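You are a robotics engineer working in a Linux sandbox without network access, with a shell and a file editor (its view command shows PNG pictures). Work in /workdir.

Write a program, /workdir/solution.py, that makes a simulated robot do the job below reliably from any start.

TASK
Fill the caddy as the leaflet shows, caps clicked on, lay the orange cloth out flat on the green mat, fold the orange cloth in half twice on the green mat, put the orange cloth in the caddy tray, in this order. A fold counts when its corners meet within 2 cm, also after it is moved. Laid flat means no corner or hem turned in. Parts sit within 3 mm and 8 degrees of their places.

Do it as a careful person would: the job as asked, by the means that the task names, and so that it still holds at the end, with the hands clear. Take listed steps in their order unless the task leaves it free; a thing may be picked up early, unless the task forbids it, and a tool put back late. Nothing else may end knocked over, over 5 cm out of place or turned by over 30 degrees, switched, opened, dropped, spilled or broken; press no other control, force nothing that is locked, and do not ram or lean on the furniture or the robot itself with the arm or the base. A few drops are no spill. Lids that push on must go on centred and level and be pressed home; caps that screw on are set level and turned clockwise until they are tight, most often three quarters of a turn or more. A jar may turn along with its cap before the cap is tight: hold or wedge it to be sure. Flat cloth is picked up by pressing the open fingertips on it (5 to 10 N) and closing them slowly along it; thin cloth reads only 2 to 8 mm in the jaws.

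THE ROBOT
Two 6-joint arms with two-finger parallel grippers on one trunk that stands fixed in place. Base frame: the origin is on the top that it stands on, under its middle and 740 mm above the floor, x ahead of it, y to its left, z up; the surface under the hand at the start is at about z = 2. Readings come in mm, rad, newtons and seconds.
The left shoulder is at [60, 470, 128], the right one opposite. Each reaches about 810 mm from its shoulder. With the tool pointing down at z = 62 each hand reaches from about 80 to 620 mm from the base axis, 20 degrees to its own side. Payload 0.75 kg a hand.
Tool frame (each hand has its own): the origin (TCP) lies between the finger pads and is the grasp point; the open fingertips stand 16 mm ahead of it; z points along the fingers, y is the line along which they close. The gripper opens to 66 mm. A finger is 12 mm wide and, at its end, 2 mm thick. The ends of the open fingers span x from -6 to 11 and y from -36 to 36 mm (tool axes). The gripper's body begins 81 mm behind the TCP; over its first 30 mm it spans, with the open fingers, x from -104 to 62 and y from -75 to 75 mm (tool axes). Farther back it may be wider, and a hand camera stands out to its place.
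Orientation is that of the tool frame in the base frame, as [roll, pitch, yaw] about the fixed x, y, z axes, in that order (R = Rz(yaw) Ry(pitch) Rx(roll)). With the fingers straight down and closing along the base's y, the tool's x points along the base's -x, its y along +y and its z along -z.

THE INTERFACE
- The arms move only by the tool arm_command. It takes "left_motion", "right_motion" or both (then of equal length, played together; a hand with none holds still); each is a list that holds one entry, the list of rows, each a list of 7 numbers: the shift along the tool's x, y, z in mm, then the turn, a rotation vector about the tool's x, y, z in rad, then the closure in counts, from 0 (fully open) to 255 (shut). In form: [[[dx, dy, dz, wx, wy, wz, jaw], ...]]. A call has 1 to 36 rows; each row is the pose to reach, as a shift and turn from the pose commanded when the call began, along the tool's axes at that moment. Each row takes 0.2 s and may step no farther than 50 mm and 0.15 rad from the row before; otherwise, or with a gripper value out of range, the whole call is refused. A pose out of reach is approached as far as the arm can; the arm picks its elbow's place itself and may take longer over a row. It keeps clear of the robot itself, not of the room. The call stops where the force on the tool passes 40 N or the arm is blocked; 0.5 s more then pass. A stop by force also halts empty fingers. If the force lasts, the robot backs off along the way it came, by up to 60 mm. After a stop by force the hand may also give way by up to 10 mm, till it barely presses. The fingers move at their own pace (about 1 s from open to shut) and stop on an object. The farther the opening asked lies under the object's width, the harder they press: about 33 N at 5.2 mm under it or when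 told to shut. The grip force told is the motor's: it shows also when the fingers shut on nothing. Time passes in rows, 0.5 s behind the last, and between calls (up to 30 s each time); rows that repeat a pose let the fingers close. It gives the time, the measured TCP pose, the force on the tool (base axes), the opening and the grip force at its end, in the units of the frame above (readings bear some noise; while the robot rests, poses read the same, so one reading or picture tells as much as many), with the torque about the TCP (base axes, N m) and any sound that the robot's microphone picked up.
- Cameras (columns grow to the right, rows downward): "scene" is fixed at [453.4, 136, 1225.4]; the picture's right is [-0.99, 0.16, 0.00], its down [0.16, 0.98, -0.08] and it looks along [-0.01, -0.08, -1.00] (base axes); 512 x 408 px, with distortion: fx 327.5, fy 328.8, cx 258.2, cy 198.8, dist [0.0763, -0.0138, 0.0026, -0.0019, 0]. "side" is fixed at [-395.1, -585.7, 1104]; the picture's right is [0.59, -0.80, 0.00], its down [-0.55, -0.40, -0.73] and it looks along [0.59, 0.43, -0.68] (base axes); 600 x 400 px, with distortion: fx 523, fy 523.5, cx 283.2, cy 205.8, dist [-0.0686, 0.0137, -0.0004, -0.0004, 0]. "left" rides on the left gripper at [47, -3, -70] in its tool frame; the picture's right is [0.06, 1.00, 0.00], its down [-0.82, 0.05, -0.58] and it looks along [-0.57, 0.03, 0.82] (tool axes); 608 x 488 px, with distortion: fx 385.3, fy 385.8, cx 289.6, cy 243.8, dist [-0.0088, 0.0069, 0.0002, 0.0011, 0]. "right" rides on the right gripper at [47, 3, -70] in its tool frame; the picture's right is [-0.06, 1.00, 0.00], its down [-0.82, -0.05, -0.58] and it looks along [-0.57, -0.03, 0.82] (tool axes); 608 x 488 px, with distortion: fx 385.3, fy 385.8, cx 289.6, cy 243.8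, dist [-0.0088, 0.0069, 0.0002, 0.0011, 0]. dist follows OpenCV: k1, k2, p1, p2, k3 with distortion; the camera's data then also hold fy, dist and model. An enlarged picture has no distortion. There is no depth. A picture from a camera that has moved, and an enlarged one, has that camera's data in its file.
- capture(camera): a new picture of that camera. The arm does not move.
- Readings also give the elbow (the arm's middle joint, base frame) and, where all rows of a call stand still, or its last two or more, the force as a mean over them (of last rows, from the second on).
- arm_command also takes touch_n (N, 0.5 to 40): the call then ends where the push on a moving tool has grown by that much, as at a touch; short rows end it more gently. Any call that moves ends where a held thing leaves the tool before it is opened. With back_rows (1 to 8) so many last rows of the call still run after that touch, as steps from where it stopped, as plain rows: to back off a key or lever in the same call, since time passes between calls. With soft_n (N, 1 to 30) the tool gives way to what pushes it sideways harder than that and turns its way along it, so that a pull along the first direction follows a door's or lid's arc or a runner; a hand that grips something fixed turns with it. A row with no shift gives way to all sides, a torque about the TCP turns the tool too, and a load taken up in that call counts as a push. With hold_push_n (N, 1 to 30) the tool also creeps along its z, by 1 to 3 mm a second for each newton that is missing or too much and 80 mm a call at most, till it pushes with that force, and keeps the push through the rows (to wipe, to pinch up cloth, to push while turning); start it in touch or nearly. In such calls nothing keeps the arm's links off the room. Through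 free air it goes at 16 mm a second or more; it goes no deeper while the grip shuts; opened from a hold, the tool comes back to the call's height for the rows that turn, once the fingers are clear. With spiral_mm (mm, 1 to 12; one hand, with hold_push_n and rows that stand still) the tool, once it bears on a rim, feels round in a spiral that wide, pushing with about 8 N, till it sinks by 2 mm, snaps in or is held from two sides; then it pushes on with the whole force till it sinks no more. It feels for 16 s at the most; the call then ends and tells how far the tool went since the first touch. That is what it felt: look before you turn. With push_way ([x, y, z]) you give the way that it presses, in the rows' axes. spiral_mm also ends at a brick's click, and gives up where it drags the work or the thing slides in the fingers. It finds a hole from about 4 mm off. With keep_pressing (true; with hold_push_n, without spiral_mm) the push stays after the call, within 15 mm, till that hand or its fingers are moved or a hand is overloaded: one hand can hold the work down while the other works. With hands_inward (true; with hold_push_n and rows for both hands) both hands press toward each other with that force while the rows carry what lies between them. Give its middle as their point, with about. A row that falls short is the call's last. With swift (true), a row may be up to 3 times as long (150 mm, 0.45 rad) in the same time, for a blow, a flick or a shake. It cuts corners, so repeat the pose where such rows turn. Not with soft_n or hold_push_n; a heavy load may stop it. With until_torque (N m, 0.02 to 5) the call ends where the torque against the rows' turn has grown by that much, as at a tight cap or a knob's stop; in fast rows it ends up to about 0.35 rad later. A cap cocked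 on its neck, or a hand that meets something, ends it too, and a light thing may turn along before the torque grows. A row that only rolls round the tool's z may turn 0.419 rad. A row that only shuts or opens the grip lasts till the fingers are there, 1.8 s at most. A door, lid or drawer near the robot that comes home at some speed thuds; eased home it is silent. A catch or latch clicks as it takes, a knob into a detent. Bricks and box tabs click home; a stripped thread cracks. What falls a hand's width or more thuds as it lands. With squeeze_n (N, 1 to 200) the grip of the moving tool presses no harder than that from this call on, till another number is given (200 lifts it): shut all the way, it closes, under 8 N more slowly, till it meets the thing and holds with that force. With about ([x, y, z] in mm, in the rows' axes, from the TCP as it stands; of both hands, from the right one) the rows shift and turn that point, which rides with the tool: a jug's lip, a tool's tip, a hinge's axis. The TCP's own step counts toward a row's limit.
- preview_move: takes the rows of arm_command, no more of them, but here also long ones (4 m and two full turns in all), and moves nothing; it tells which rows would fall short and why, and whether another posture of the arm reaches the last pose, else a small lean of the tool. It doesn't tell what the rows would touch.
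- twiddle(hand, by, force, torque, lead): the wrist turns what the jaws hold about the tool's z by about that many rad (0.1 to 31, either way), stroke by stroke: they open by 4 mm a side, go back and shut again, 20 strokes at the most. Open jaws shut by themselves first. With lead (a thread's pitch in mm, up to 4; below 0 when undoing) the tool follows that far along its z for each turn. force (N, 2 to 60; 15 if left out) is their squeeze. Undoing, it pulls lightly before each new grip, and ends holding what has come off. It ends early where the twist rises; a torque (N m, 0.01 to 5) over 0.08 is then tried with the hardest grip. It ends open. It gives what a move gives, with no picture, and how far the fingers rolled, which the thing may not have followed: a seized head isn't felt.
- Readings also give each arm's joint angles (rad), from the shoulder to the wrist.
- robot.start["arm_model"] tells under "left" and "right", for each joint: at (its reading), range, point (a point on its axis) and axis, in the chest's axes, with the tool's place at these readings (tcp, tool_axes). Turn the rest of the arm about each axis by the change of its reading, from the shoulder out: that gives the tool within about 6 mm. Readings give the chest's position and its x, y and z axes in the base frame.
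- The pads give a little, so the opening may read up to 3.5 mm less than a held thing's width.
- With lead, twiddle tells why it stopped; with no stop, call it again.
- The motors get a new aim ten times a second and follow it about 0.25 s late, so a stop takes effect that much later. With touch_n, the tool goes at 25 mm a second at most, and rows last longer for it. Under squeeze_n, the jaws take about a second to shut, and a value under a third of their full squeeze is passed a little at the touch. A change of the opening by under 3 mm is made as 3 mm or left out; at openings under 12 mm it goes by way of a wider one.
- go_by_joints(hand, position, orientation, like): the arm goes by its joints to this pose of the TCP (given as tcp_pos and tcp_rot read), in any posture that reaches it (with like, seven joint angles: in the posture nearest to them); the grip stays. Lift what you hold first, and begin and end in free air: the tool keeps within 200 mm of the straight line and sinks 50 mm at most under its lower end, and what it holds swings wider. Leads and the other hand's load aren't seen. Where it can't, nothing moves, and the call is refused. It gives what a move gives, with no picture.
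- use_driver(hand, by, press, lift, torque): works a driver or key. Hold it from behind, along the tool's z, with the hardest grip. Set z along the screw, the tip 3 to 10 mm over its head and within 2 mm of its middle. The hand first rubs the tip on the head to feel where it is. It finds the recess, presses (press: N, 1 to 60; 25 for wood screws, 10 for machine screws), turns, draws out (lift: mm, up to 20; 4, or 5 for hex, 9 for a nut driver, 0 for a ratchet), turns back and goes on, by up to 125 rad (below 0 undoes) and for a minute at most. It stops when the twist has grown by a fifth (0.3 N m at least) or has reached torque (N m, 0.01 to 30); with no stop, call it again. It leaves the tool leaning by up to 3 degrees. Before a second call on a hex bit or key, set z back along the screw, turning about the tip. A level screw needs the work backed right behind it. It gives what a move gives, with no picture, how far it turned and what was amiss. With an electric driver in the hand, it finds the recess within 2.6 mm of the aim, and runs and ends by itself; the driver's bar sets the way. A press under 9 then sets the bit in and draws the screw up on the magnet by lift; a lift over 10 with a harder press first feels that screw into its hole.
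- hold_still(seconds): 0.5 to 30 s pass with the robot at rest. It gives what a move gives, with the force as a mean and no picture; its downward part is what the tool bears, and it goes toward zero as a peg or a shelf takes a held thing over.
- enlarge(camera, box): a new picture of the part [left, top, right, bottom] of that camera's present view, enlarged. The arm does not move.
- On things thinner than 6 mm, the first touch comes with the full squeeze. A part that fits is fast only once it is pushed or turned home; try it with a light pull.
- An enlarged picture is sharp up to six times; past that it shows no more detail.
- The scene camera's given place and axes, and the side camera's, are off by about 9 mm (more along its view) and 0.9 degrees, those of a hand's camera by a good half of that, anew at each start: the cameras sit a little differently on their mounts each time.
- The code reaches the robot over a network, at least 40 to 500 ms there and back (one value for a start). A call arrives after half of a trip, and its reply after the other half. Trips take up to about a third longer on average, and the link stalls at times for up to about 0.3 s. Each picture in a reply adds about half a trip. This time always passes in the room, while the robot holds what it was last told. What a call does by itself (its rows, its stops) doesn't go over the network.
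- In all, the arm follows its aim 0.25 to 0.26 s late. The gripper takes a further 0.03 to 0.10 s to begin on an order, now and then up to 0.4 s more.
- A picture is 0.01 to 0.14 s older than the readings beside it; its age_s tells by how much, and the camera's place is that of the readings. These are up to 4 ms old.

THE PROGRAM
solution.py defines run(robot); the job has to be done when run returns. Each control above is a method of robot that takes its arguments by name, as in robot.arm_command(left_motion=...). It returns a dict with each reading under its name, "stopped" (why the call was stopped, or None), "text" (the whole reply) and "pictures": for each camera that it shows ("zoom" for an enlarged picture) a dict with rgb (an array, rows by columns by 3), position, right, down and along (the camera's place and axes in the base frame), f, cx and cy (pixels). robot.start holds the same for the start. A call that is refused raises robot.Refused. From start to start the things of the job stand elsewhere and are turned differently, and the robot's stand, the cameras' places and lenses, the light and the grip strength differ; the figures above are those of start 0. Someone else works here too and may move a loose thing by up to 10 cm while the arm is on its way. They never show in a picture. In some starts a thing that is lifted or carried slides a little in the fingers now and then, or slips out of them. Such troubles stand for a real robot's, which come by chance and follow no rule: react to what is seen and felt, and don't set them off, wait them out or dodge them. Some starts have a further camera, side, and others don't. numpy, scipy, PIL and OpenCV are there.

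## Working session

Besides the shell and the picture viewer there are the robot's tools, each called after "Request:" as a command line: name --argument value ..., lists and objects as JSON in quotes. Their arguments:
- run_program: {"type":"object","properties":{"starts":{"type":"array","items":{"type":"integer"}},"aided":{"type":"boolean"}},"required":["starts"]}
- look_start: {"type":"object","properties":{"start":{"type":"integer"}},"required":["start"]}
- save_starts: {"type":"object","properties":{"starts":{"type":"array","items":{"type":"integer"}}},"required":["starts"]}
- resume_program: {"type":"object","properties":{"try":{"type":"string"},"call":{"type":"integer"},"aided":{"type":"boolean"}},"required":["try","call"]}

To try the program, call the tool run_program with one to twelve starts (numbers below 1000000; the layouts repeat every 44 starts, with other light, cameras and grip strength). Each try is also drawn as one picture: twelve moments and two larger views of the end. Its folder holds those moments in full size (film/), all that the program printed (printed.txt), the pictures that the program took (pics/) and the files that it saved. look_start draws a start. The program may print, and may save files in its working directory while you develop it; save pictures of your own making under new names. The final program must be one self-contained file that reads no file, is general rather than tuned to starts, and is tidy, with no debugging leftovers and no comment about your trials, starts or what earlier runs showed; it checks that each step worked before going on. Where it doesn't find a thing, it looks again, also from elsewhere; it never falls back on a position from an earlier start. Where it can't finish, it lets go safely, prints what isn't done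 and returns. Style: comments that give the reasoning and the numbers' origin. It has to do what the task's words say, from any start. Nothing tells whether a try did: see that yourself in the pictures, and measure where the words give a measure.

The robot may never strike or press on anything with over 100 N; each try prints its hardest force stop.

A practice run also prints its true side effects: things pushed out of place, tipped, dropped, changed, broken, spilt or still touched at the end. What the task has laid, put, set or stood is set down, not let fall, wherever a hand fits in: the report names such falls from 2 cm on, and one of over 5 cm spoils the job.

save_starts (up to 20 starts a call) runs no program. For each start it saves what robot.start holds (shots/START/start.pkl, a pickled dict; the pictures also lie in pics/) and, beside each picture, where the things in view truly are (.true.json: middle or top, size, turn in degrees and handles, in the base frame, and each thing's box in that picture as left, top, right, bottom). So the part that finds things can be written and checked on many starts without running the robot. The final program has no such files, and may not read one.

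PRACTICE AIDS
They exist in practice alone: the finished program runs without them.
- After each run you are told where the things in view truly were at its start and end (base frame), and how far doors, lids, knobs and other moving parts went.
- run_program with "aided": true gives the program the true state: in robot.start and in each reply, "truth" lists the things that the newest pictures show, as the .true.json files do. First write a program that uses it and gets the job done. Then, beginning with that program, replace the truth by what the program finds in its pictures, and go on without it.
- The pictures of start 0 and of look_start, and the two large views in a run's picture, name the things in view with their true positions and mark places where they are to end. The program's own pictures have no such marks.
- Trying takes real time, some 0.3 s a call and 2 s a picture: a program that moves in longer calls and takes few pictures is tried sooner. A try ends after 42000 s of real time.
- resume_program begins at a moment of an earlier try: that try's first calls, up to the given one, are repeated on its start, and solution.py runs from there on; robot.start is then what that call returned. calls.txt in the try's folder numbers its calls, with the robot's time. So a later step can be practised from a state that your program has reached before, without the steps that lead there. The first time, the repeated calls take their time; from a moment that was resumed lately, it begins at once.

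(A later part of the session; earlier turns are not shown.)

```bash
cd /workdir && cat src/e_caddy.py
```

```text
# ---------------------------------------------------------------------------
# Filling the caddy.  The left hand does it all: the leaflet stands in the right one's way.
# ---------------------------------------------------------------------------

LEANS = np.r_[np.arange(0, 0.8, 0.05), np.arange(0.8, 1.07, 0.025)]
# A part that had to be taken with more lean than this is stood down and taken anew from above.
MOST_LEAN = 0.42
# Free spots for that, in the mat's axes: near enough for upright fingers, far enough for leaning ones.
STAGES = [(60, 160), (100, 160), (20, 160), (100, 100), (20, 100), (60, 40), (170, 300), (170, 380)]
# Views of the table as (point in the mat's axes, spin); the first two cover where the parts stand.
TABLE_VIEWS = [((200, 440), 0), ((220, 170), 0), ((240, 300), 0.5), ((130, 60), -0.4), ((60, 470), 0.4),
               ((0, 200), 0), ((0, -60), 0)]
# The wells leave 0.6 mm of play.  If a part doesn't sink in where it is seen to fit, it is tried
# this far off, first along the camera's line of sight, where the pictures tell least.
NUDGES = [(0, 0), (0, 0), (0.9, 0), (-0.9, 0), (0, 0.9), (0, -0.9), (1.7, 0), (-1.7, 0)]


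class Way:
    """Poses from the cruising height down to a hold, and the least room that they leave."""

    def __init__(self, poses, heading, lean, gap):
        self.poses, self.heading, self.lean, self.gap = poses, heading, lean, gap


class CaddyWork:
    def __init__(self, rig):
        self.rig, self.arm, self.parts = rig, rig.left, make_parts()
        # The part in the fingers, its foot and axis in the tool's axes, and the lean it was taken with.
        self.load = self.hold = self.lean = None

    def note(self, *a):
        pass

    # Planning.

    def gap(self, poses, width, skip, load=None):
        """The least room that the hand, and the points of its load, have at these poses."""
        fingers = finger_points(width)
        own = np.vstack([HAND_BODY, fingers, LINE_OF_SIGHT] + ([] if load is None else [load]))
        points = np.array([place + own @ axes.T for place, axes in poses])
        hand = points[:, :len(HAND_BODY) + len(fingers)].reshape(-1, 3)
        every = points.reshape(-1, 3)
        gaps = [room_gap(self.rig.mat, every), 4 + points[:, :len(HAND_BODY), 2].min(),
                4 + box_gap(self.rig.caddy.own(hand), np.r_[-CADDY_HALF, 0], np.r_[CADDY_HALF, CADDY_TOP]).min()]
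        return min(gaps + [part_gap(part, every) for part in self.parts if part.foot is not None and part not in skip])

    def way_in(self, pose, heading, lean, part, foot, upright):
        """The best of a few ways down to this pose."""
        load, best = (part.skin((foot, Z)) - pose[0]) @ pose[1], None
        # Far out, the hand has to come up as it draws back, or the wrist would straighten.
        for slant, easing in [(0, 0)] if upright or lean == 0 else [(0.8, 0), (0.4, 0), (0.8, 0.5), (0.4, 0.5), (0, 0)]:
            back = (CRUISE - foot[2]) * (Z - slant * np.tan(lean) * level(heading))
            poses = [tip_pose(pose[0] + pose[1] @ TIP + share * back,
                              turn(np.cross(Z, level(heading)) * easing * lean * share) @ pose[1])
                     for share in np.linspace(1, 0, 7)]
            if all(self.arm.reaches(poses[k], elbow) for k, elbow in ((0, 0.5), (2, 0.42), (4, 0.36), (5, 0.36))):
                way = Way(poses, heading, lean, self.gap(poses, part.opening, [part, part.on] if upright else [part], load))
                best = way if best is None or way.gap > best.gap else best
                if best.gap > 6:
                    break
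        return best

    def best_way(self, part, foot, leans, upright=False):
        """The way to hold a part at `foot` that leaves room, leans little and strains the arm least."""
        own, best = self.arm.heading(foot), (-np.inf, None)
        for lean in leans:
            if best[0] > 10 - 20 * lean:
                break
            for aside in np.arange(-7, 8) * np.pi / 8 if lean < 0.25 else np.arange(-5, 6) * 0.2:
                heading = own + aside
                pose = self.held_pose(foot, heading, lean) if self.load else grip_pose(part, foot, heading, lean)
                q = pose and self.arm.joints_for(pose)
                if q is None or q[2] < 0.36 or q[4] < 0.25 or np.abs(q[[3, 5]]).max() > 2.7:
                    continue
                way = self.way_in(pose, heading, lean, part, foot, upright)
                if way and way.gap > 0:
                    worth = (min(way.gap, 10) + 3 * min(way.gap - 4, 0) - 20 * lean - 0.8 * abs(aside)
                             - 30 * max(0.7 - q[2], 0))
                    best = max(best, (worth, way), key=lambda entry: entry[0])
        return best[1]

    def held_pose(self, foot, heading, lean):
        """The tool's pose that stands the load upright on `foot`."""
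        axes = tool_axes(heading, lean)
        tilt = np.cross(axes @ self.hold[1], Z)
        axes = turn(unit(tilt) * np.arccos(np.clip(Z @ axes @ self.hold[1], -1, 1))) @ axes
        return foot - axes @ self.hold[0], axes

    def load_pose(self, pose=None):
        place, axes = pose or self.arm.pose
        return place + axes @ self.hold[0], axes @ self.hold[1]

    def travel(self, pose, jaw=None):
        """Swings to a pose at the cruising height or above; by way of home, if that leaves more room."""
        rig, arm = self.rig, self.arm
        poses = [arm.truly(q) for q in np.linspace(arm.q, rig.rows_for(arm, [pose])[0], 9)]
        load = self.load.skin(self.hold) if self.load else None
        room = [self.gap(some, FULL_WIDTH, [self.load], load) for some in (poses[1:-1], poses[::8])]
        if room[0] < min(6, room[1] - 2):
            rig.swing({arm: rig.home(arm)})
        rig.swing({arm: pose}, jaws=None if jaw is None else {arm: jaw})

    # Looking.

    def cover(self, camera, skip=(), pose=None):
        """Labels with -1 on the fingers, their load and the parts whose places are known."""
        cover = finger_cover(camera, pose or self.arm.pose, self.arm.width)
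        for part in self.parts:
            if part is self.load:
                part.draw(cover, camera, False, self.load_pose(pose))
            elif part.foot is not None and part not in skip:
                part.draw(cover, camera, False)
        return cover

    def table_spots(self):
        """Every 2 mm of the table and the mat in front of the left arm on which a part can stand."""
        own = np.stack(np.meshgrid(np.arange(-200, 368, 2.0), np.arange(-240, 585, 2.0), [0.0]), -1).reshape(-1, 3)
        own[:, 2] = MAT_TOP * np.all(np.abs(own[:, :2]) < MAT_HALF, 1)
        spots = self.rig.mat.world(own[(own[:, 0] < 165) | (own[:, 1] > -20)])
        return spots[np.any(np.abs(self.rig.caddy.own(spots)[:, :2]) > CADDY_HALF + 5, 1)]

    def overlook(self, point, spin=0.0, distance=430.0):
        rig, arm = self.rig, self.arm
        views = (rig.view_of(arm, point, 0, lean, spin, distance, 0.25) for lean in np.arange(0, 1.01, 0.1))
        view = next((view for view in views if arm.reaches(view, 0.6)), None)
        if view:
            self.travel(view)
        return rig.look(arm)

    def find_parts(self):
        """Finds all the parts that are still to be put in, since any of them may have been moved."""
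        wanted = [part for part in self.parts if not part.done and part is not self.load]
        views, spots = [], self.table_spots()
        for part in wanted:
            part.foot = None
        for point, spin in TABLE_VIEWS:
            camera = self.overlook(self.rig.mat.world([*point, 20]), spin)
            views.append((camera, self.cover(camera)))
            # The big, many-coloured ones go first, so that their bits aren't taken for small ones.
            for part in sorted(wanted, key=lambda part: (part.on is not None, -part.radius)) * (len(views) > 1):
                if part.foot is None:
                    part.foot = find_standing(part, views, spots)
                    for camera, cover in views * (part.foot is not None):
                        part.draw(cover, camera, False)
            if all(part.foot is not None for part in wanted):
                break
        self.note("found", None)

    def spot(self, part, camera, reach):
        """Refines where a standing part is; False if the picture doesn't show it there."""
        behind = [other for other in self.parts if other.foot is not None and
                  length(other.middle - camera.position) >= length(part.middle - camera.position)]
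        fit = PartFit(camera, part, (part.foot, Z), np.diag([reach, reach, 1, 0, 0, 0]), self.cover(camera, behind), reach)
        self.note("spot", part, fit, camera)
        if fit.good:
            part.foot = fit.pose[0]
        return fit.good

    def check_load(self, camera):
        """Measures how the load sits in the fingers: where it was, or else where it has slid to."""
        place, axes = self.arm.pose
        # A black part has no edge against the black fingers, and a cap's outline hardly tells its tilt.
        cover = finger_cover(camera, (place, axes), self.arm.width - 3) * (self.load.profile[0, 2] == BLACK)
        fits, tilt = [], 0.01 if self.load.on else 0.1
        for shifts, tilts, reach in (([1, 0.5, 1], [0.01, 0.01, 0], 2), ([4, 1, 4], [0.01, tilt, 0], 6)):
            spread = np.zeros((6, 6))
            spread[:3, :3], spread[3:, 3:] = axes * shifts, axes * tilts
            fits.append(PartFit(camera, self.load, self.load_pose(), spread, cover, reach))
        fit = fits[1] if fits[1].share > fits[0].share + 0.12 else fits[0]
        self.note("load", self.load, fit, camera, fits)
        if fit.share < 0.3 or self.arm.width < self.load.radius:
            raise Setback("the %s is not seen in the fingers" % self.load.name)
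        self.hold = ((fit.pose[0] - place) @ axes, fit.pose[1] @ axes)

    def check_upright(self):
        if length(self.hold[1] - Z @ tool_axes(0, self.lean)) > 0.1:
            raise Setback("the %s has tipped in the fingers" % self.load.name)

    def track_caddy(self, camera, guess):
        """Moves the caddy, and what it holds, to where the picture shows it; False if not near the guess."""
        caddy = Caddy(guess.place)
        caddy.empty = self.rig.caddy.empty
        seen = Sighting(camera, [caddy], 0.06, 15, self.cover(camera) < 0)
        if seen.good:
            # The camera's pose is known, so whatever it seems to be off by is the caddy's doing.
            carry = camera.axes @ seen.camera.axes.T
            middle = camera.position + carry @ (at_height(seen.places, CADDY_TOP) - seen.camera.position)
            self.shift_caddy(np.r_[middle[:2], seen.places[2] + turn_of(carry)[2]])
        return seen.good

    def look_for_caddy(self):
        """Finds the caddy anew, wherever it has been pushed; returns the picture that shows it."""
        for spin in (0, 0.6, -0.6):
            camera = self.overlook(self.rig.caddy.world([90, 0, 20]), spin, 430)
            if self.track_caddy(camera, self.rig.caddy):
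                return camera
            found = find_caddy(camera)
            if found and self.track_caddy(camera, found):
                return camera
        raise Trouble("the caddy was not found again")

    def shift_caddy(self, place):
        caddy = self.rig.caddy
        for part in self.parts:
            if part.done:
                part.foot = caddy.world(caddy.own(part.foot), place)
        caddy.place = place

    # Handling.

    def pick(self, part):
        """Takes a standing part and lifts it."""
        rig, arm = self.rig, self.arm
        # At the arm's full stretch the fingertips may stop a little short of the part's middle.
        for short in (0, 3, 6):
            planned = part.foot - short * level(arm.heading(part.foot))
            way = self.best_way(part, planned, LEANS)
            if way:
                break
        else:
            raise Trouble("the hand cannot get at the " + part.name)
        self.note("pick", part, way)
        self.travel(way.poses[0], jaw_for(part.opening))
        # The first look is from as far up the way as shows the whole part.
        k = next((k for k in (3, 4) if arm.lens.placed(*arm.eye(way.poses[k])).sees(part.skin((part.foot, Z)), 8).all()), 5)
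        rig.move({arm: way.poses[1:k + 1]})
        for _ in range(4):
            if not self.spot(part, rig.picture(arm), 4) or length(part.foot - planned) > 14:
                rig.move({arm: way.poses[k::-1]})
                part.foot = None
                raise Setback("the %s is not where it was" % part.name)
            part.foot[2] = planned[2] + np.clip(part.foot[2] - planned[2], -1.5, 1.5)
            for share in np.linspace(1, 0, 7):
                shift = part.foot - planned - (1 - share) * level(way.heading) * ((part.foot - planned) @ level(way.heading))
                poses = [(place + shift, axes) for place, axes in way.poses]
                if all(arm.reaches(pose, 0.33) for pose in poses):
                    break
            if k == 6 and length(arm.pose[0] - poses[6][0]) < 2:
                break
            rig.move({arm: poses[min(k + 1, 5):6] + [raised(poses[6], 2)]}, speed=100)
            rig.move({arm: poses[6:]}, free=False)
            k = 6
        place, axes = arm.pose
        self.hold, self.lean = ((part.foot - place) @ axes * [1, 0, 1], Z @ axes), way.lean
        rig.stay({arm: SHUT})
        # The pads give, so a held thing reads up to 3.5 mm too narrow.
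        if not -4.5 < arm.width - 2 * part.radius + 1 * (part.on is None) < 2:
            rig.stay({arm: jaw_for(part.opening)})
            rig.move({arm: poses[5::-1]})
            part.foot = None
            raise Setback("the fingers missed the " + part.name)
        self.load, part.foot = part, None
        rig.move({arm: [raised(poses[6], 4)] + poses[5::-1]}, speed=130)
        self.check_load(rig.picture(arm))

    def let_go(self, way):
        """Opens the fingers, leaves the load where it stands and draws back along the way."""
        rig, arm, part = self.rig, self.arm, self.load
        part.foot, self.load = self.load_pose()[0], None
        rig.stay({arm: jaw_for(part.opening - 4)})
        aside = (arm.pose[0] - way.poses[6][0]) * [1, 1, 0]
        arm.target = None
        rig.move({arm: [(place + aside, axes) for place, axes in way.poses[4::-2]]}, speed=130, free=False)
        if not arm.aim_known:
            rig.fix_aim(arm)

    def stage(self):
        """Stands the load down where upright fingers can take it."""
        rig, arm, part = self.rig, self.arm, self.load
        spots = []
        for own in STAGES:
            foot = rig.mat.world([*own, MAT_TOP * (own[1] < MAT_HALF[1])])
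            way = self.best_way(part, foot, [self.lean])
            if way:
                room = self.gap([grip_pose(part, foot, arm.heading(foot), 0)], part.opening, [])
                spots.append((min(way.gap, room, 6), foot, way))
                if spots[-1][0] == 6:
                    break
        if not spots:
            raise Trouble("there is no free spot to stand the %s on" % part.name)
        _, foot, way = max(spots, key=lambda spot: spot[0])
        self.travel(way.poses[0])
        rig.move({arm: way.poses[1:6]}, speed=130)
        self.check_load(rig.picture(arm))
        end = self.held_pose(foot, way.heading, way.lean)
        rig.move({arm: [raised(end, 6)]}, speed=60)
        rig.move({arm: [raised(end, -2.5)]}, speed=30, free=False)
        self.let_go(way)
        part.foot[2] = foot[2]

    def seat_of(self, part):
        """Where the part's foot is to end, and how far above that it first meets the well or its holder."""
        if part.well:
            return at_height(self.rig.caddy.well(part.well), CADDY_FLOOR), CADDY_TOP - CADDY_FLOOR
        return part.on.foot + part.seat * Z, part.depth

    def sight_seat(self, part, way):
        """Looks past the load at its well or holder from close by, so that the arm's errors cancel."""
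        rig, arm = self.rig, self.arm
        seat, depth = self.seat_of(part)
        marks = (part.on.around(np.array([[0.5], [0.75]]) * part.on.height, part.on.radius, np.arange(0, 6.2, 0.4))[0].reshape(-1, 3)
                 if part.on else round_edge(seat + depth * Z, part.radius + 3, BRIGHTER)[:, :3])
        top, best = seat + (max(depth, part.on.height - part.seat if part.on else 0) + 12) * Z, (-np.inf, way.poses[0])
        for offset in itertools.product((-20, 0, 20), (-48, -32, -16, 0, 16, 32, 48), (0, 20, 50)):
            pose = self.held_pose(top + turn(Z * way.heading) @ offset, way.heading, way.lean)
            camera = arm.lens.placed(*arm.eye(pose))
            clear = sample(self.cover(camera, [part.on], pose), camera.project(marks), 0) == 0
            worth = (camera.sees(marks, 8) & clear).mean() - length(offset) / 200
            if worth > best[0] and arm.reaches(pose) and self.gap([pose], arm.width, [], part.skin(self.hold)) > 6:
                best = (worth, pose)
        pose = best[1]
        rig.move({arm: [(at_height(pose[0], max(pose[0][2], arm.pose[0][2])), pose[1]), pose]}, speed=130)
        camera = rig.picture(arm)
        self.check_load(camera)
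        self.check_upright()
        if part.on:
            return self.spot(part.on, camera, 3)
        well = find_well(camera, rig.caddy.well(part.well), WELLS[part.well][2], self.cover(camera))
        self.note("well", part, well, camera)
        if well is not None:
            self.shift_caddy(rig.caddy.place + well - rig.caddy.well(part.well))
        return well is not None

    def enter(self, part, way):
        """Lowers the load till it has sunk into its well or onto its holder; False if it never does."""
        rig, arm = self.rig, self.arm
        seat, depth = self.seat_of(part)
        # The first approach can be 5 mm off, so it stays above the spray's nozzle.
        hover = 3.5 + (max(part.on.height - part.seat - depth, 0) if part.on else 0)
        over = self.held_pose(seat + (depth + hover + 20) * Z, way.heading, way.lean)
        height = max(over[0][2], arm.pose[0][2])
        rig.move({arm: [(at_height(arm.pose[0], height), over[1]), (at_height(over[0], height), over[1]), over]}, speed=120)
        bias, gains = np.zeros(3), itertools.chain([0.8, 0.8, 0.5], itertools.repeat(0.35))
        for along, across in NUDGES:
            mouth = seat + depth * Z + along * level(way.heading) + across * level(way.heading + np.pi / 2)
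            for within in np.arange(0.4, 1, 0.08):
                self.check_load(rig.ease_in(arm, self.held_pose(mouth + hover * Z - bias, way.heading, way.lean)))
                miss = self.load_pose()[0] - mouth - hover * Z
                self.note("hover", part, self.load_pose()[0] - mouth)
                self.check_upright()
                bias, ready, hover = bias + next(gains) * miss, length(miss[:2]) < within and hover < 5, 3.5
                if ready:
                    break
            # The soft joints keep the push to some 10 N if the load lands on the rim.
            rig.ease_on(arm, np.clip(3.5 + miss[2], 0, 8) + 4.3)
            rig.picture(arm)
            self.note("peck", part, self.load_pose()[0] - mouth)
            if self.load_pose()[0][2] < mouth[2] - 2.3:
                return True
        return False

    def press_home(self, part):
        """Presses on the cap with the shut fingertips, till it is heard to snap on."""
        rig, arm = self.rig, self.arm
        top = part.foot + part.height * Z
        pose = tip_pose(top, tool_axes(arm.heading(top)))
        rig.move({arm: [(at_height(pose[0], arm.pose[0][2]), pose[1])]}, jaws={arm: SHUT})
        for force in (30, 36, 40, 40):
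            rig.move({arm: [raised(pose, 20), raised(pose, 7)]}, speed=100)
            rig.settle([arm], 1.2, 2)
            way = arm.sinking_way()
            if force <= 30:
                reply = rig.stay({arm: SHUT}, rows=8, hold_push_n=force, push_way=(way @ arm.aim[1]).tolist())
            else:
                reply = rig.send({arm: [(raised(arm.reading, -min(deep, 7)), (arm.aim[0] + deep * way, arm.aim[1]))
                                        for deep in range(3, 48, 3)]}, touch_n=force)
            self.note("press", part, force, reply, arm.pose[0] - pose[0])
            rig.move({arm: [raised(arm.pose, 20), tip_pose(at_height(top, CRUISE + 15), pose[1])]}, speed=130, free=False)
            rig.fix_aim(arm)
            if "snap" in " ".join(rig.heard):
                break
        rig.stay({arm: 0})

    def put_in(self, part):
        """Carries the load to its place in the caddy and leaves it there."""
        rig, arm = self.rig, self.arm
        rig.heard.clear()
        for _ in range(3):
            way = self.best_way(part, self.seat_of(part)[0], [self.lean], upright=True)
            if way is None:
                raise Setback("there is no room for the hand at the %s's place" % part.name)
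            self.note("put", part, way)
            self.travel(way.poses[0])
            if self.sight_seat(part, way):
                break
            rig.rise([arm], way.poses[0][0][2])
            self.look_for_caddy()
        else:
            raise Setback("the %s's place is not seen" % part.name)
        if not self.enter(part, way):
            raise Setback("the %s does not go into its place" % part.name)
        seat = self.seat_of(part)[0]
        rig.ease_on(arm, max(1, self.load_pose()[0][2] - seat[2] + 2.5))
        self.note("in", part, self.load_pose()[0] - seat)
        self.let_go(way)
        part.foot, part.done = seat, True
        rig.caddy.empty.discard(part.well)
        if part.on and "snap" not in " ".join(rig.heard):
            self.press_home(part)
        clicked = part.on and "snap" in " ".join(rig.heard)
        if self.spot(part, rig.picture(arm), 4) or self.spot(part, self.look_for_caddy(), 4):
            # The caddy is light, and may have slid a little under the push.
            seat = self.seat_of(part)[0]
            moved, part.foot = part.foot - seat, seat
            self.shift_caddy(rig.caddy.place + moved * [1, 1, 0])
        elif not clicked:
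            part.foot, part.done = None, False
            rig.caddy.empty |= {part.well} - {None}
            raise Setback("the %s is not seen in its place" % part.name)
        if part.on and not clicked:
            print("The %s was not heard to click on." % part.name)

    def recover(self):
        """After a setback: gets the hand clear, and stands down whatever it still holds."""
        rig, arm = self.rig, self.arm
        rig.rise([arm], CRUISE + 60)
        rig.fix_aim(arm)
        if self.load and arm.width < self.load.radius:
            self.load = None
        if self.load:
            self.stage()

    def fill(self):
        self.find_parts()
        for part in self.parts:
            for _ in range(7):
                try:
                    if part.foot is None:
                        self.find_parts()
                    if part.foot is None:
                        raise Trouble("the %s was not found" % part.name)
                    self.pick(part)
                    if self.lean > MOST_LEAN:
                        self.stage()
                        continue
                    self.put_in(part)
                    break
                except Setback as setback:
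                    self.note("setback", part, setback)
                    self.recover()
            else:
                raise Trouble("the %s could not be put in" % part.name)
```

```bash
cd /workdir; cat src/g_fold.py; cat src/h_main.py
```

```text
# ---------------------------------------------------------------------------
# Folding the cloth and putting it away.
#
# A cloth that hangs from the line of its fold has its halves level by their own weight, so the
# first fold is made by lifting it there and laying it down from its hems.  A pinch from above takes
# only the top layer of two; so for the second fold one hand raises the near end by the fold that
# it still holds, the other gets a finger under both corners, and they turn that end over like a page.
# ---------------------------------------------------------------------------

FLAT_LEAN = 1.0  # with the jaws wide open, the gripper's body then just clears the table
TWO_LAYERS = 1.75  # clamped by their faces, a single layer reads less than this; two mostly read more


def upper_side(axes):
    """The way from the lower finger to the upper one."""
    return axes[:, 1] * np.sign(axes[2, 1])


def lower_finger_at(point, axes, width):
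    return tip_pose(point + (width / 2 + 1) * upper_side(axes), axes)


def lower_finger_of(arm):
    return tip_of(arm) - (arm.width / 2 + 1) * upper_side(arm.pose[1])


class Folding(Flattening):
    def __init__(self, rig):
        super().__init__(rig)
        # Folded once, the cloth lies along the mat's x, where each arm reaches both its ends.
        self.middle = self.mat.world([-22, min(-90 - self.mat.place[1], 10), CLOTH_TOP])
        self.uneven = 0

    def trim(self, arms, within=2.5):
        """Shifts the commands by what the tools lack of their targets; unlike settle() it learns nothing from that."""
        for _ in range(3):
            rows = {arm: [(arm.forward(arm.goal), arm.aim)] for arm in arms if length(arm.pose[0] - arm.target[0]) > within}
            if not rows:
                return
            for arm in rows:
                arm.aim = (arm.aim[0] + 0.8 * (arm.pose[0] - arm.target[0]), arm.aim[1])
            self.rig.send(rows)

    def shift_and_grip(self, orders):
        """Each hand works its fingers evenly while it goes to a pose; orders are (pose, jaw)."""
        rows = {}
        for arm, (pose, arm.jaw) in orders.items():
            plan = self.rig.rows_for(arm, [between(arm.target or arm.pose, pose, share) for share in np.linspace(0.2, 1, 6)])
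            rows[arm], arm.target = [(arm.forward(q), arm.command_for(q)) for q in plan], pose
        self.rig.send(rows, gradually=True)

    def trailing(self, arm, tip, axes, tilt):
        """The pose with the fingers tilted toward the cloth that trails to the right, as far as they can be."""
        for angle in np.arange(tilt, -0.01, -0.05):
            pose = tip_pose(tip, turn(-self.along * angle) @ axes)
            if arm.reaches(pose, 0.7):
                return pose
        return self.eased(arm, tip, turn(-self.along * tilt * (arm is self.rig.left)) @ axes)

    def fold_first(self, outline):
        """Returns the outline of the cloth folded once.  The left hand still holds the fold's near end."""
        rig, right = self.rig, self.rig.right
        far_left, far_right, near_right, near_left = outline.corners(X)
        near, far = (near_left + near_right) / 2, (far_left + far_right) / 2
        line = unit(far - near)
        spots = {}
        for arm, end, inward in zip(rig.arms, (near, far), (line, -line)):
            tip = outline.edge(end, inward) + 11 * inward
            # Pressing bends the arm so that the finger away from its shoulder rises; that one starts lower.
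            spots[arm] = tip, turn(0.007 * np.sign(arm.shoulder[1]) * line) @ needed(self.hand_at(arm, tip, bearing(-line), True))[1]
        # Where the right hand has to lean, it needs room toward the robot.
        self.hover({arm: self.facing(arm, tip - 22 * line * (arm is rig.left), axes) for arm, (tip, axes) in spots.items()})
        for arm, inward in zip(rig.arms, (line, -line)):
            # The close look tells how far the hem is; where its middle is, the corners told better.
            tip, axes = spots[arm]
            spots[arm] = Outline([rig.picture(arm)], tip, 120).edge(tip - 11 * inward, inward, 14) + 11 * inward, axes
        self.pinch(spots, 33)
        # A ridge that is gathered evenly reads 1.5 to 4.5 mm.  Any other lets one half slip out farther
        # than the other, so it is pushed flat again; only if that keeps happening does it have to do.
        if not all(1.45 < arm.width < 4.5 or (holds(arm) and self.uneven >= 5) for arm in rig.arms):
            self.uneven += 1
            self.slide({arm: (0 * Z, jaw_for(PINCH_WIDTH)) for arm in rig.arms}, PINCH_FORCE)
            self.lift(rig.arms, 110)
            raise Setback("the pinch did not gather the cloth evenly")
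        self.lift(rig.arms, 45)
        middle, span = (spots[right][0] + spots[rig.left][0]) / 2, length(spots[right][0] - spots[rig.left][0])
        end, angle = self.middle + 55 * self.left_way, wrap(bearing(self.along) - bearing(line))

        def go(steps, **options):
            rig.move({arm: [self.trailing(arm, at_height(place, z) + side * span / 2 * turn(Z * angle * share) @ line,
                                          tool_axes(bearing(-line) + angle * share), tilt) for place, z, share, tilt in steps]
                      for arm, side in zip(rig.arms, (-1, 1))}, speed=105, free=False, **options)

        # The hems touch down with the hands at 125 mm.  They are brought in at a glancing angle and
        # then drawn along, so that no corner stays turned under.
        reach = (end[1] + 262)
        steps = [(end - back * self.left_way, z, 1, tilt) for back, z, tilt in
                 ((reach, 158, 0.4), (reach - 18, 133, 0.45), (reach - 62, 110, 0.5), (reach - 165, 30, 0.6), (0, 15, 0.6))]
        go([(middle + 0.15 * (steps[0][0] - middle), 160, 0, 0), ((middle + steps[0][0]) / 2, 165, 0.5, 0.2), steps[0]], rest=3)
        self.note("hang")
        self.check_hold(rig.arms)
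        go(steps[1:])
        self.note("laid")
        self.check_hold(rig.arms)
        place, axes = right.pose
        right.target = None
        self.shift_and_grip({right: ((place + 12 * self.left_way, axes), jaw_for(30))})
        self.lift([right], 110)
        views = (rig.view_of(right, self.middle + 25 * self.along, 0, lean, 0, 430, 0.15) for lean in np.arange(0, 0.9, 0.1))
        rig.swing({right: next(pose for pose in views if right.reaches(pose, 0.6))}, jaws={right: 0})
        return Outline([rig.look(right)], self.middle)

    def take_corners(self, corner, along):
        """The right hand gets a finger under the raised end, and clamps both layers near their corner.

        Returns where it holds them, and the tool's axes.
        """
        rig, right = self.rig, self.rig.right
        inward = np.cross(Z, along)
        # The right hand leans away from the left one throughout: a turn in the cloth's plane would warp it.
        axes = turn(-inward * FLAT_LEAN) @ turn(along * 0.42) @ tool_axes(bearing(along), 0, -np.pi / 2)

        def finger(depth, aside, z):
            return lower_finger_at(at_height(corner + depth * along + aside * inward, z), axes, FULL_WIDTH)

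        rig.swing({right: finger(-35, -50, 70)}, jaws={right: 0})
        for depth in (28, 38):
            rig.move({right: [finger(-25, 10, 25), finger(-8, 58, 9)]}, speed=110)
            self.trim([right])
            self.shot("before", right)
            # The finger goes in where the edge is high, well past the lower layer's hem, and then makes for the corners.
            for pose in (finger(depth, 58, 7), finger(depth, 30, 7)):
                rig.move({right: [pose]}, speed=50, free=False)
                self.trim([right])
                self.shot("slid", right)
            place = at_height(corner + depth * along + 28 * inward, 21)
            self.shift_and_grip({right: (tip_pose(place, axes), SHUT)})
            self.shot("clamped", right)
            if right.width > TWO_LAYERS or (depth == 38 and holds(right)):
                return place, axes
            self.shift_and_grip({right: (finger(depth, 30, 14), 0)})
            rig.move({right: [finger(-25, 30, 14)]}, speed=60, free=False)
        raise Setback("the fingers missed the corners")

    def fold_second(self, outline):
        rig, left, right = self.rig, self.rig.left, self.rig.right
        along, inward, _ = outline.box(X)[0].T
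        # The raised end comes forward by so much that it doesn't draw the rest along, and toward the
        # corners by so much that its hem stays all but taut.
        fold_start, fold_axes = at_height(tip_of(left) - 18 * inward + 22 * along, 70), left.pose[1]
        left.target = None
        rig.move({left: [tip_pose(fold_start, fold_axes)]}, speed=60, free=False)
        self.trim([left], 5)
        outline = Outline([rig.picture(right)], self.middle)
        far_fold, near_corner = outline.farthest(along + inward), outline.farthest(-along - inward)
        far_corner = outline.squared(along, -inward)
        self.shot("lifted %s" % np.round([far_fold[:2], far_corner[:2], near_corner[:2]]).tolist())
        corner_start, flat = self.take_corners(near_corner, along)
        held = tip_of(right) - near_corner
        # Turning over draws the lower half 7 mm nearer, and carrying later draws the upper one back by 10 mm.
        fold_end = at_height(far_fold - 13 * along - 17 * inward, 20)
        corner_end = at_height(far_corner - (held @ along + 2) * along + (held @ inward - 2) * inward, 15)
        paths = {left: [], right: []}
        for share in np.linspace(0, 1, 11)[1:]:
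            rise, turned = np.sin(np.pi * share), min(1, 1.6 * share)
            paths[left].append(self.eased(left, fold_start + share * (fold_end - fold_start) + rise * (62 * Z + 12 * inward),
                                          fold_axes @ turn(-Z * np.pi * turned)))
            axes = turn(inward * FLAT_LEAN * min(1, 1.3 * share)) @ flat
            paths[right].append(self.eased(right, corner_start + share * (corner_end - corner_start) + rise * 82 * Z, axes))
        rig.move(paths, speed=90, turning=0.8, free=False)
        self.trim(rig.arms, 3)
        self.shot("over %s" % np.round([fold_end[:2], corner_end[:2]]).tolist(), right, left)
        self.check_hold(rig.arms)
        # The left hand's lower finger stays between the layers while it opens.  The right hand's
        # near finger stays too, and then strokes the corners down, which stand up in front of it.
        # It has to stay clear of the lying layers, which it would drag along; and when the taut hem
        # is let go, the soft arm springs down and outward by some 6 mm.
        fold_axes, stroking = left.target[1], turn(-inward * 0.2) @ right.target[1]
        corner_end += 5 * Z + 4 * inward
        self.shift_and_grip({left: (lower_finger_at(fold_end, fold_axes, 22), jaw_for(22)),
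                             right: (lower_finger_at(corner_end, stroking, 36), jaw_for(36))})
        self.shot("open", right)
        rig.move({left: [lower_finger_at(fold_end + 24 * inward + 8 * Z, fold_axes, 22)],
                  right: [lower_finger_at(corner_end + (held @ along) * along - 16 * inward, stroking, 36)]}, speed=60, free=False)
        self.shot("stroke", right)
        rig.move({left: [(left.target[0] + 16 * inward + 62 * Z, fold_axes)], right: [raised(right.target, 90)]}, speed=80, free=False)
        self.shot("off", right)
        for arm in rig.arms:
            rig.fix_aim(arm)

    def check_folded(self, outline, size, slack, fill):
        """The outline has to be a full rectangle of this size; a layer that is off makes it larger, or ragged."""
        if not outline.found:
            raise Setback("the cloth is not where it was")
        measured = outline.box(X)[1]
        self.note("box %s fill %.3f hidden %d" % (measured.round(), outline.area / measured.prod(), len(outline.cut)), outline)
        if np.any(np.abs(measured - size) > slack) or outline.area < fill * measured.prod():
            # It will have to be laid out again, and for that only a corner on its open side is of use.
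            self.tried = list(outline.corners(X)[[0, 3] if measured[0] > 200 else [0, 2, 3]])
            raise Setback("the layers of the cloth do not lie on each other")

    def fold_twice(self, outline):
        """Returns the outline of the cloth, folded twice."""
        self.busy = True
        outline = self.fold_first(outline)
        # A fold stands up as a loop, and its outer side adds some 6 mm.  Corners that are 2 cm apart
        # leave about 6 % of the rectangle bare.
        self.check_folded(outline, (CLOTH_SIDE + 5, CLOTH_SIDE / 2 + 7), 7, 0.93)
        self.fold_second(outline)
        outline = self.find(self.middle + CLOTH_SIDE / 4 * self.along)
        self.check_folded(outline, CLOTH_SIDE / 2, 14, 0.938)
        return outline

    def carry(self, outline):
        """The left hand takes the second fold, which ties all layers together, and tows the cloth into the tray."""
        rig, arm, caddy = self.rig, self.rig.left, self.rig.caddy
        _, _, near_right, near_left = outline.corners(X)
        tail = outline.box(X)[0][:, 0]

        def hand(tail):
            """The fingers close across the fold, the outer one lower.  For the reach's sake they lean along it too."""
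            return turn(Z * bearing(tail)) @ turn(-Y * 0.45) @ turn(-X * 0.35 * tail[0] ** 2) @ tool_axes(np.pi / 2)

        edge = outline.edge((near_right + near_left) / 2, tail)
        for depth in (26, 32, 38):
            self.hover({arm: drawn_back((edge, hand(tail)), 110)})
            edge = Outline([rig.picture(arm)], edge, 120).edge(edge, tail, 20)
            # The outer finger slides on the mat, and pushes the edge up against the inner one, which stays.
            self.touch({arm: (edge + (depth - 8) / 2 * tail + 8 * Z, hand(tail))}, (depth + 8) / 0.9, 4)
            self.shot("down", arm)
            self.slide({arm: ((depth + 8) / 2 * tail, SHUT)}, 4, 11)
            if arm.width > HELD:
                break
            self.lift([arm], 35)
        else:
            raise Setback("the pinch missed the cloth")
        self.shot("pinched", arm)
        self.lift([arm], 10)
        way, tray = caddy.axes[:, 1], caddy.world(TRAY_MIDDLE)
        route = [tip_of(arm)] + [at_height(tray + ahead * way + aside * X, z) for ahead, aside, z in
                                 (((edge - tray) @ way + 25, -42, 18), (-190, -36, 20), (-125, -27, 46), (-70, -20, 46), (20, -10, 32), (59, -9, 14))]
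        path = []
        for start, end in zip(route, route[1:]):
            count = 1 + int(length(end - start) / 25)
            for k in range(count):
                # The hand turns as the cloth does, which follows it like a trailer 150 mm long.
                tail = unit(at_height(150 * tail - (end - start) / count, 0))
                path.append(tip_pose(start + (k + 1) / count * (end - start), hand(tail)))
        rig.move({arm: path}, speed=100, free=False)
        self.trim([arm], 4)
        self.shot("in", arm)
        rig.stay({arm: jaw_for(30)}, rows=3)
        rig.move({arm: [raised(path[-1], 40), raised(path[-1], 130)]}, speed=80, free=False)
        self.shot("off", arm)
        rig.fix_aim(arm)

    def check_in_tray(self):
        caddy = self.rig.caddy
        outline = self.look(caddy.world(TRAY_MIDDLE))
        self.check_folded(outline, CLOTH_SIDE / 2 + 4, 16, 0.928)
        out = np.abs(caddy.own(outline.rim) - TRAY_MIDDLE)[:, :2].max()
        self.note("out %.0f" % out)
        if out > TRAY_HALF + 12:
            raise Setback("the cloth lies over the tray's rim")
        return outline


# ---------------------------------------------------------------------------
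# The job.
# ---------------------------------------------------------------------------


class Job:
    STEPS = ["fill the caddy", "lay the cloth out flat", "fold it in half twice", "put it in the tray"]

    def __init__(self, robot):
        self.rig = Rig(robot)
        self.parts, self.cloth, self.step = CaddyWork(self.rig), None, 0

    def do(self):
        self.rig.survey()
        self.parts.fill()
        self.rig.go_home(self.rig.arms)
        self.put_cloth_away()

    def put_cloth_away(self):
        """A cloth that is badly folded, or comes apart on its way, is laid out flat again."""
        cloth = self.cloth = Folding(self.rig)
        around = cloth.mat.world([0, -330, 0])
        while self.step < len(self.STEPS):
            self.step = 1
            outline = cloth.flatten(around)
            cloth.note("flat", outline)
            try:
                self.step, around = 2, cloth.middle
                outline = cloth.fold_twice(outline)
                self.step = 3
                self.parts.look_for_caddy()
                cloth.carry(outline)
                self.parts.look_for_caddy()
                cloth.check_in_tray()
                self.step = 4
            except Setback as setback:
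                cloth.note("setback %s" % setback)
                print("The cloth has to be laid out again: %s." % setback)

    def leave(self):
        """Sets down what the hands still hold, and takes them clear of everything."""
        for _ in range(3):
            try:
                if self.parts.load:
                    self.parts.recover()
                if self.cloth:
                    self.cloth.let_go()
                else:
                    self.rig.go_home(self.rig.arms)
                return
            except Trouble as trouble:
                print("The hands are not yet clear: %s." % trouble)


def run(robot):
    job = Job(robot)
    try:
        job.do()
        print("The job is done.")
    except Exception as trouble:  # Whatever went wrong, the hands still have to let go.
        print("Not done: %s (%s)." % (", ".join(job.STEPS[job.step:]), trouble))
    job.leave()
```

```bash
cd /workdir && cat kl.py | head -30; python3 kl.py 063 49,52 | cut -c1-200 | head -150
```

```text
"""compact cloth log: kl.py RUN starts|all [tags regex]"""
import sys,re,glob,ast,numpy as np
run=sys.argv[1]; S=sys.argv[2].split(',') if sys.argv[2]!='all' else sorted((d.split('start')[1] for d in glob.glob(f'runs/{run}_start*')),key=int); pat=sys.argv[3] if len(sys.argv)>3 else None
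for s in S:
    out=[]
    for l in open(f'runs/{run}_start{s}/out.txt'):
        if l.startswith('K '):
            h,tag,wd,t=l.rstrip().split('|'); tag=tag.strip(); n=h.split()[1]
            C=np.array(ast.literal_eval(t[:t.rindex(']')+1])) if t else None; op=t.split()[-2] if t else ''
            if pat:
                if re.search(pat,tag): out.append(f'\n  {n} {tag} {wd.strip()} {t.replace(" ","").replace("]]","]] ")}')
            elif tag.startswith('square'): out.append(f' {n}[{tag.split()[1][:4]}/{op}]')
            elif tag.startswith('pair'): out.append(' P('+' '.join(x.split('/')[0] for x in tag.split()[2:])+')')
            elif tag.startswith('taut'): out.append('t'+tag.split()[1]+'/'+tag.split()[3])
            elif tag.startswith('setback'): out.append(' !'+tag[8:40])
            elif tag in('shut','pinch'): out.append('x' if '0.0' in wd.replace(' ','').strip('[]').split(',') else '.')
            elif tag.startswith('box'): out.append(f' {tag}')
            elif re.match(r'rub \d|out ',tag): out.append(' '+tag.upper().replace(' ',''))
            elif tag in('smooth','flat','end'): out.append(' '+tag.upper())
            elif re.match('trail|far|apex|wipe',tag): out.append(' '+tag.rsplit('/',1)[0].replace(' ',''))
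        elif re.match(r'DONE|NOTDONE|The |VARIANT|\w*(Error|Trouble|Setback|Refused)',l): out.append(' '+l.strip()[:90])
    print(s,''.join(out))
49  #334[0.18/0.2] trailc1:3. far0.7/293Tc3:3.t328/253 wipec0:3 apex0.6c0:2.t237/209 #398[0.95/0.96] SMOOTH #414[0.97/0.98] SMOOTH #432[0.97/0.98] FLAT. box [283. 143.] fill 0.965 hidden 35 box [146. 
52  #356[0.17/0.2] trailc1:2. far6.3/316Tc3:1.t317/262 wipec0:15 apex0.5c0:13.t217/191 #423[0.80/0.82] P(c2:3 c1:3).t232/213 #448[0.92/0.93] SMOOTH #466[0.96/0.98] SMOOTH #485[0.97/0.99] FLAT. box [28
```

```bash
cd /workdir && python3 kl.py 063 all | fold -w 230 | head -70
```

```text
43  #304[0.14/0.2] trailc1:3. far0.7/310Tc3:21.t318/275 wipec0:10 apex0.6c0:13.t211/195 #367[0.90/0.92] SMOOTH #383[0.96/0.98] SMOOTH #399[0.96/0.98] RUB1 #420[0.91/0.93] SMOOTH #435[0.96/0.98] SMOOTH #453[0.96/0.98] RUB1 #477[0.8
9/0.91] SMOOTH #492[0.97/0.98] SMOOTH #507[0.97/0.99] SMOOTH #525[0.98/0.99] FLAT. !the pinch did not gather the clo The cloth has to be laid out again: the pinch did not gather the cloth evenly. #556[0.89/0.9] P(c2:2 c3:3).t251/2
43 #584[0.96/0.97] SMOOTH #600[0.99/1.0] FLAT. box [285. 145.] fill 0.965 hidden 19 box [146. 140.] fill 0.940 hidden 0 box [146. 148.] fill 0.959 hidden 0 OUT96 DONE
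49  #334[0.18/0.2] trailc1:3. far0.7/293Tc3:3.t328/253 wipec0:3 apex0.6c0:2.t237/209 #398[0.95/0.96] SMOOTH #414[0.97/0.98] SMOOTH #432[0.97/0.98] FLAT. box [283. 143.] fill 0.965 hidden 35 box [146. 142.] fill 0.927 hidden 0 !the
 layers of the cloth do not l The cloth has to be laid out again: the layers of the cloth do not lie on each other. #521[0.25/0.27] trailc2:180. far4.0/166-c1:13 far0.9/172Tc0:3.t206/175 #559[0.42/0.44] trailc2:5x. far4.8/318Tc0:1
5.t324/269 wipec1:11 apex6.2c1:31.t222/193 #634[0.79/0.8] trailc2:2. far1.5/340Tc0:13.t329/298 wipec1:14 apex4.3c1:19.t206/204 #696[0.90/0.91] SMOOTH #712[0.97/0.98] SMOOTH #730[0.97/0.99] RUB0 #754[0.95/0.95] SMOOTH #769[0.98/0.9
9] SMOOTH #786[0.97/0.98] RUB0 #809[0.88/0.89] SMOOTH NOTDONE 1
50  #265[0.16/0.19] trailc0:36. far7.0/224Tc1:41.t231/202 #295[0.48/0.5] trailc0:14. far0.7/341Tc2:3.t330/298 wipec3:2 apex4.5c1:26.t197/195 #356[0.93/0.95] SMOOTH #372[0.96/0.98] SMOOTH #390[0.97/0.98] FLAT. box [281. 143.] fill 
0.972 hidden 16 box [140. 142.] fill 0.947 hidden 0 box [147. 133.] fill 0.961 hidden 0 OUT97 DONE
51  #348[0.15/0.18] trailc1:15. far5.7/178-c0:52 far0.6/207Tc0:72.t243/184 #388[0.31/0.32] trailc0:16. far1.2/342Tc2:2.t332/300 wipec3:2 apex0.6c3:0.t221/214 #452[0.92/0.94] SMOOTH #468[0.94/0.96] SMOOTH #486[0.95/0.96] RUB0 #508[
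0.96/0.97] SMOOTH #522[0.97/0.99] FLAT. box [280. 147.] fill 0.948 hidden 27 box [146. 137.] fill 0.915 hidden 0 !the layers of the cloth do not l The cloth has to be laid out again: the layers of the cloth do not lie on each othe
r. #594[0.24/0.26] trailc2:6. far1.7/257Tc0:57.t274/223 #629[0.35/0.36] trailc0:2. far0.3/342Tc2:3.t330/302 wipec3:2 apex4.2c1:15.t223/217 #694[0.93/0.95] SMOOTH #710[0.95/0.96] SMOOTH #725[0.97/0.97] SMOOTH #740[0.96/0.97] FLAT. 
!the pinch did not gather the clo The cloth has to be laid out again: the pinch did not gather the cloth evenly. #767[0.86/0.88] P(c1:3 c0:7) NOTDONE 1
52  #356[0.17/0.2] trailc1:2. far6.3/316Tc3:1.t317/262 wipec0:15 apex0.5c0:13.t217/191 #423[0.80/0.82] P(c2:3 c1:3).t232/213 #448[0.92/0.93] SMOOTH #466[0.96/0.98] SMOOTH #485[0.97/0.99] FLAT. box [283. 144.] fill 0.964 hidden 37 
box [142. 143.] fill 0.933 hidden 0 !the layers of the cloth do not l The cloth has to be laid out again: the layers of the cloth do not lie on each other. #558[0.25/0.26] trailc2:122. far0.7/265Tc1:4.t299/227 wipec0:3 apex0.9c0:0
.t231/212 #626[0.57/0.61] P(c0:3 c3:8).t216/201 #655[0.89/0.9] SMOOTH #671[0.96/0.97] SMOOTH #689[0.96/0.97] SMOOTH #708[0.96/0.98] FLAT. box [279. 144.] fill 0.963 hidden 29 box [146. 146.] fill 0.916 hidden 0 !the layers of the 
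cloth do not l The cloth has to be laid out again: the layers of the cloth do not lie on each other. #773[0.26/0.27] trailc3:11. far0.5/344Tc2:3.t325/309 wipec3:11 apex4.4c1:20.t213/198 #833[0.94/0.95] SMOOTH NOTDONE 1
55  #325[0.19/0.23] trailc1:3. far2.3/299Tc3:34.t318/256 wipec0:2 apex0.5c0:2.t216/188 #390[0.75/0.78] P(c0:6 c1:3).t222/211 #419[0.82/0.86] SMOOTH #435[0.95/0.97] RUB3 #459[0.95/0.97] SMOOTH #478[0.97/0.99] SMOOTH #494[0.97/0.99]
 SMOOTH #512[0.97/0.98] FLAT. box [281. 147.] fill 0.966 hidden 36 box [138. 140.] fill 0.969 hidden 0 box [146. 137.] fill 0.952 hidden 0 OUT96 DONE
57  #278[0.20/0.23] trailc1:39. far1.1/245-c3:13 far0.9/247Tc3:2xxx !the pinch missed the cloth #339[0.31/0.33] trailc3:3. far1.3/300Tc1:2.t331/258 wipec0:2 apex1.0c0:2.t242/222 #407[0.93/0.95] SMOOTH #421[0.96/0.97] SMOOTH #438[0
.97/0.98] SMOOTH #452[0.98/0.99] FLAT. box [283. 144.] fill 0.959 hidden 41 box [137. 141.] fill 0.953 hidden 0 box [146. 136.] fill 0.958 hidden 0 OUT85 DONE
59  #320[0.20/0.24] trailc1:3. far1.3/319Tc3:7.t318/273 wipec0:4 apex0.5c0:3.t229/209 #386[0.95/0.96] SMOOTH #402[0.97/0.98] FLAT. box [284. 147.] fill 0.955 hidden 47 box [141. 137.] fill 0.972 hidden 0 box [156. 138.] fill 0.912
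 hidden 0 !the layers of the cloth do not l The cloth has to be laid out again: the layers of the cloth do not lie on each other. #506[0.25/0.26]. !the cloth lay out of the right h #529[0.23/0.25] trailc0:73. far1.4/265Tc2:5. !a m
ove was stopped: stopped in r #571[0.37/0.38] trailc2:80. far5.4/249Tc0:5.t265/219 #605[0.41/0.42] trailc0:3. far5.4/240-c2:7 far9.8/225Tc2:94.t265/201 #647[0.52/0.52] trailc1:4. far2.2/229-c3:103 far1.4/242Tc2:109.t326/200 wipec2
:4 apex0.8c2:13.t170/167 #721[0.79/0.81] trailc1:2 NOTDONE 1
60  #331[0.19/0.23] trailc1:3. far0.7/320Tc3:2.t329/284 wipec2:1 apex0.5c0:4.t226/206 #396[0.96/0.98] SMOOTH #412[0.98/0.99] FLAT. box [286. 147.] fill 0.942 hidden 48 box [138. 138.] fill 0.948 hidden 0 box [149. 143.] fill 0.945
 hidden 0 OUT97 DONE
61  #338[0.17/0.2] trailc1:3. far2.0/291Sc3:7.t319/250 wipec0:2 apex0.7c0:1.t271/241 #405[0.77/0.79] P(c2:2 c1:2).t260/243 #430[0.91/0.92] SMOOTH #448[0.97/1.0] FLAT. box [281. 143.] fill 0.969 hidden 36 box [142. 148.] fill 0.934
 hidden 0 !the layers of the cloth do not l The cloth has to be laid out again: the layers of the cloth do not lie on each other. #533[0.26/0.28] trailc0:4. far1.0/346Tc1:4.t327/310 wipec2:3 apex0.7c2:0.t227/217 #594[0.94/0.96] SM
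OOTH #610[0.96/0.99] SMOOTH #628[0.97/0.99] SMOOTH #644[0.98/0.98] FLAT. box [280. 144.] fill 0.966 hidden 17 box [143. 146.] fill 0.913 hidden 0 !the layers of the cloth do not l The cloth has to be laid out again: the layers of 
the cloth do not lie on each other. #712[0.25/0.27] trailc1:6. far0.7/253Tc0:89.t272/222 #745[0.27/0.28] trailc1:4. far2.1/254Tc0:75.t274/229 #777[0.30/0.31] trailc3:106 NOTDONE 1
77  #360[0.15/0.19] trailc1:3. far2.5/301Sc3:3.t325/268 wipec0:2 apex0.4c0:3.t220/194 #423[0.84/0.87] P(c2:1 c1:5).t231/213 #446[0.93/0.94] SMOOTH #464[0.95/0.96] SMOOTH #480[0.97/0.99] FLAT !a move was stopped: stopped in r The c
loth has to be laid out again: a move was stopped: stopped in row 3 (right hand): the #506[0.93/0.95] SMOOTH #524[0.97/0.99] SMOOTH #542[0.98/1.0] FLAT. box [279. 145.] fill 0.968 hidden 34 box [137. 138.] fill 0.967 hidden 0 box 
[145. 137.] fill 0.950 hidden 0 OUT99 DONE
98  NOTDONE 0
```

```bash
cd /workdir && cat f8.py | head -50; python3 f8.py 063 | head -60 | cut -c1-220
```

```text
# f8.py RUNS : fold-2 stages, top corners relative to L1 (along, inward, z)
import sys,glob,re,numpy as np
fmt=lambda v:''.join('%4.0f'%x for x in v)
for r in sys.argv[1:]:
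  for f in sorted(glob.glob(f'runs/{r}_start*/out.txt')):
    order=None; row=''
    for l in open(f):
        m=re.match(r'K #(\d+) .*?\|(.*?)\| (\[.*?\]) \|(\[\[.*\]\]) (\S+) (\S+)',l)
        if not m: continue
        C=np.array(eval(m[4]),float); tag=m[2].split()[0]; W=eval(m[3])
        if tag=='flat': order=[np.argmax(C@w) for w in([1,1,0],[1,-1,0],[-1,-1,0],[-1,1,0])]; row=''; st=0
        if order is None: continue
        K=C[order]; tips=[np.array([float(x) for x in re.findall(r'-?\d+',t)]) for t in re.findall(r'\[[-\d,]+\]',m[2])[-2:]]
        if tag=='clamped': row+=' w%.1f'%W[1]; st=1
        if st and tag in('over','open','off'): row+=f' |{tag}'+(' w%.1f'%W[1] if tag=='over' else '')+' R'+fmt((tips[1]-K[0]*[1,1,0]))+' L3'+fmt(K[2]-K[0]*[1,1,0])+' L4'+fmt(K[3]-K[0]*[1,1,0])
        if st and tag=='off': i=row.index(' |'); print(f[5:-8].replace('_start',':').ljust(7),row[:i].ljust(15),row[i:]); st=0; row=''
063:43   w1.7 w1.7       |over w1.7 R -21  20  14 L3 -18   3  59 L4 -20  -5  58 |open R -11  14  16 L3   2   1  51 L4   2 -10  43 |off R  33   1 110 L3  39  -6   3 L4  35 -12   3
063:49   w1.7 w1.7       |over w1.7 R -35  32  13 L3 -34   8  50 L4 -35   3  45 |open R -21  26  20 L3  -5   1  38 L4  -7  -5  30 |off R  14  13 111 L3  14   0   3 L4   3  -7   6
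063:50   w1.9            |over w1.8 R -21  28  14 L3 -22   0  44 L4 -23  -3  49 |open R  -7  20  16 L3   6  -6  25 L4   7  -7  27 |off R  26   6 108 L3  11  -7  15 L4  10 -10  17
063:51   w2.0            |over w2.0 R -18  35  13 L3 -17  30  43 L4 -20   3  39 |open R  -9  34  15 L3   4  29  38 L4   8   4  25 |off R  17  17 112 L3  25  30   3 L4  15   5   7
063:52   w1.7 w1.7       |over w2.0 R -37  22  14 L3 -35  12  57 L4 -37   5  58 |open R -23  13  14 L3  -9  19  39 L4 -11  15  47 |off R  19   0 107 L3   8   2   3 L4   7  -5   3
063:52   w2.0            |over w2.0 R -27  22  12 L3 -24   2  48 L4 -26  -3  45 |open R -13  15  15 L3   3  -7  25 L4   1  -8  26 |off R  18   0 108 L3  11 -10   3 L4   4 -12  12
063:55   w1.9            |over w1.8 R -20  30  15 L3 -16  -6  32 L4 -25  -3  42 |open R  -7  19  14 L3   9  -2  22 L4   8  -5  23 |off R  23   6 108 L3  14  -4   3 L4  13  -6   8
063:57   w1.7 w1.7       |over w2.0 R -36  28  16 L3 -40   1  53 L4 -38  11  51 |open R -16  20  14 L3  -4  -3  27 L4  -2   8  25 |off R  26   2 102 L3   5  -6  12 L4   3   2  11
063:59   w1.8            |over w1.6 R -23  32  14 L3 -19   2  39 L4 -21   2  44 |open R -10  31  14 L3   6  14  29 L4   5   6  31 |off R  17  15 103 L3  15  10   3 L4  14   3   6
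063:60   w8.4            |over w7.6 R -29  24  16 L3 -24   0  50 L4 -44  -3  26 |open R -11  23  18 L3   2  -9   3 L4 -18 -16  19 |off R  20   9 109 L3   2  -9   3 L4 -18 -16  19
063:61   w1.6 w2.2       |over w2.3 R -32  30  17 L3 -35   8  60 L4 -51  23  13 |open R -13  22  14 L3   4 -13  31 L4 -44  11  19 |off R  27   3 103 L3  15 -18   3 L4  -3 -14  18
063:61   w3.2            |over w3.9 R -24  33  15 L3 -40   1  23 L4 -40   6  18 |open R -10  20  15 L3 -25  -8  22 L4 -32  -6  20 |off R  22   3 108 L3  20 -11   3 L4  21 -14   7
063:77   w1.9            |over w1.7 R -26  34  15 L3 -24   1  44 L4 -25   6  46 |open R -12  27  20 L3   7  -3   3 L4   7   0   7 |off R  19  11 113 L3   7  -3   3 L4   7   0   8
```

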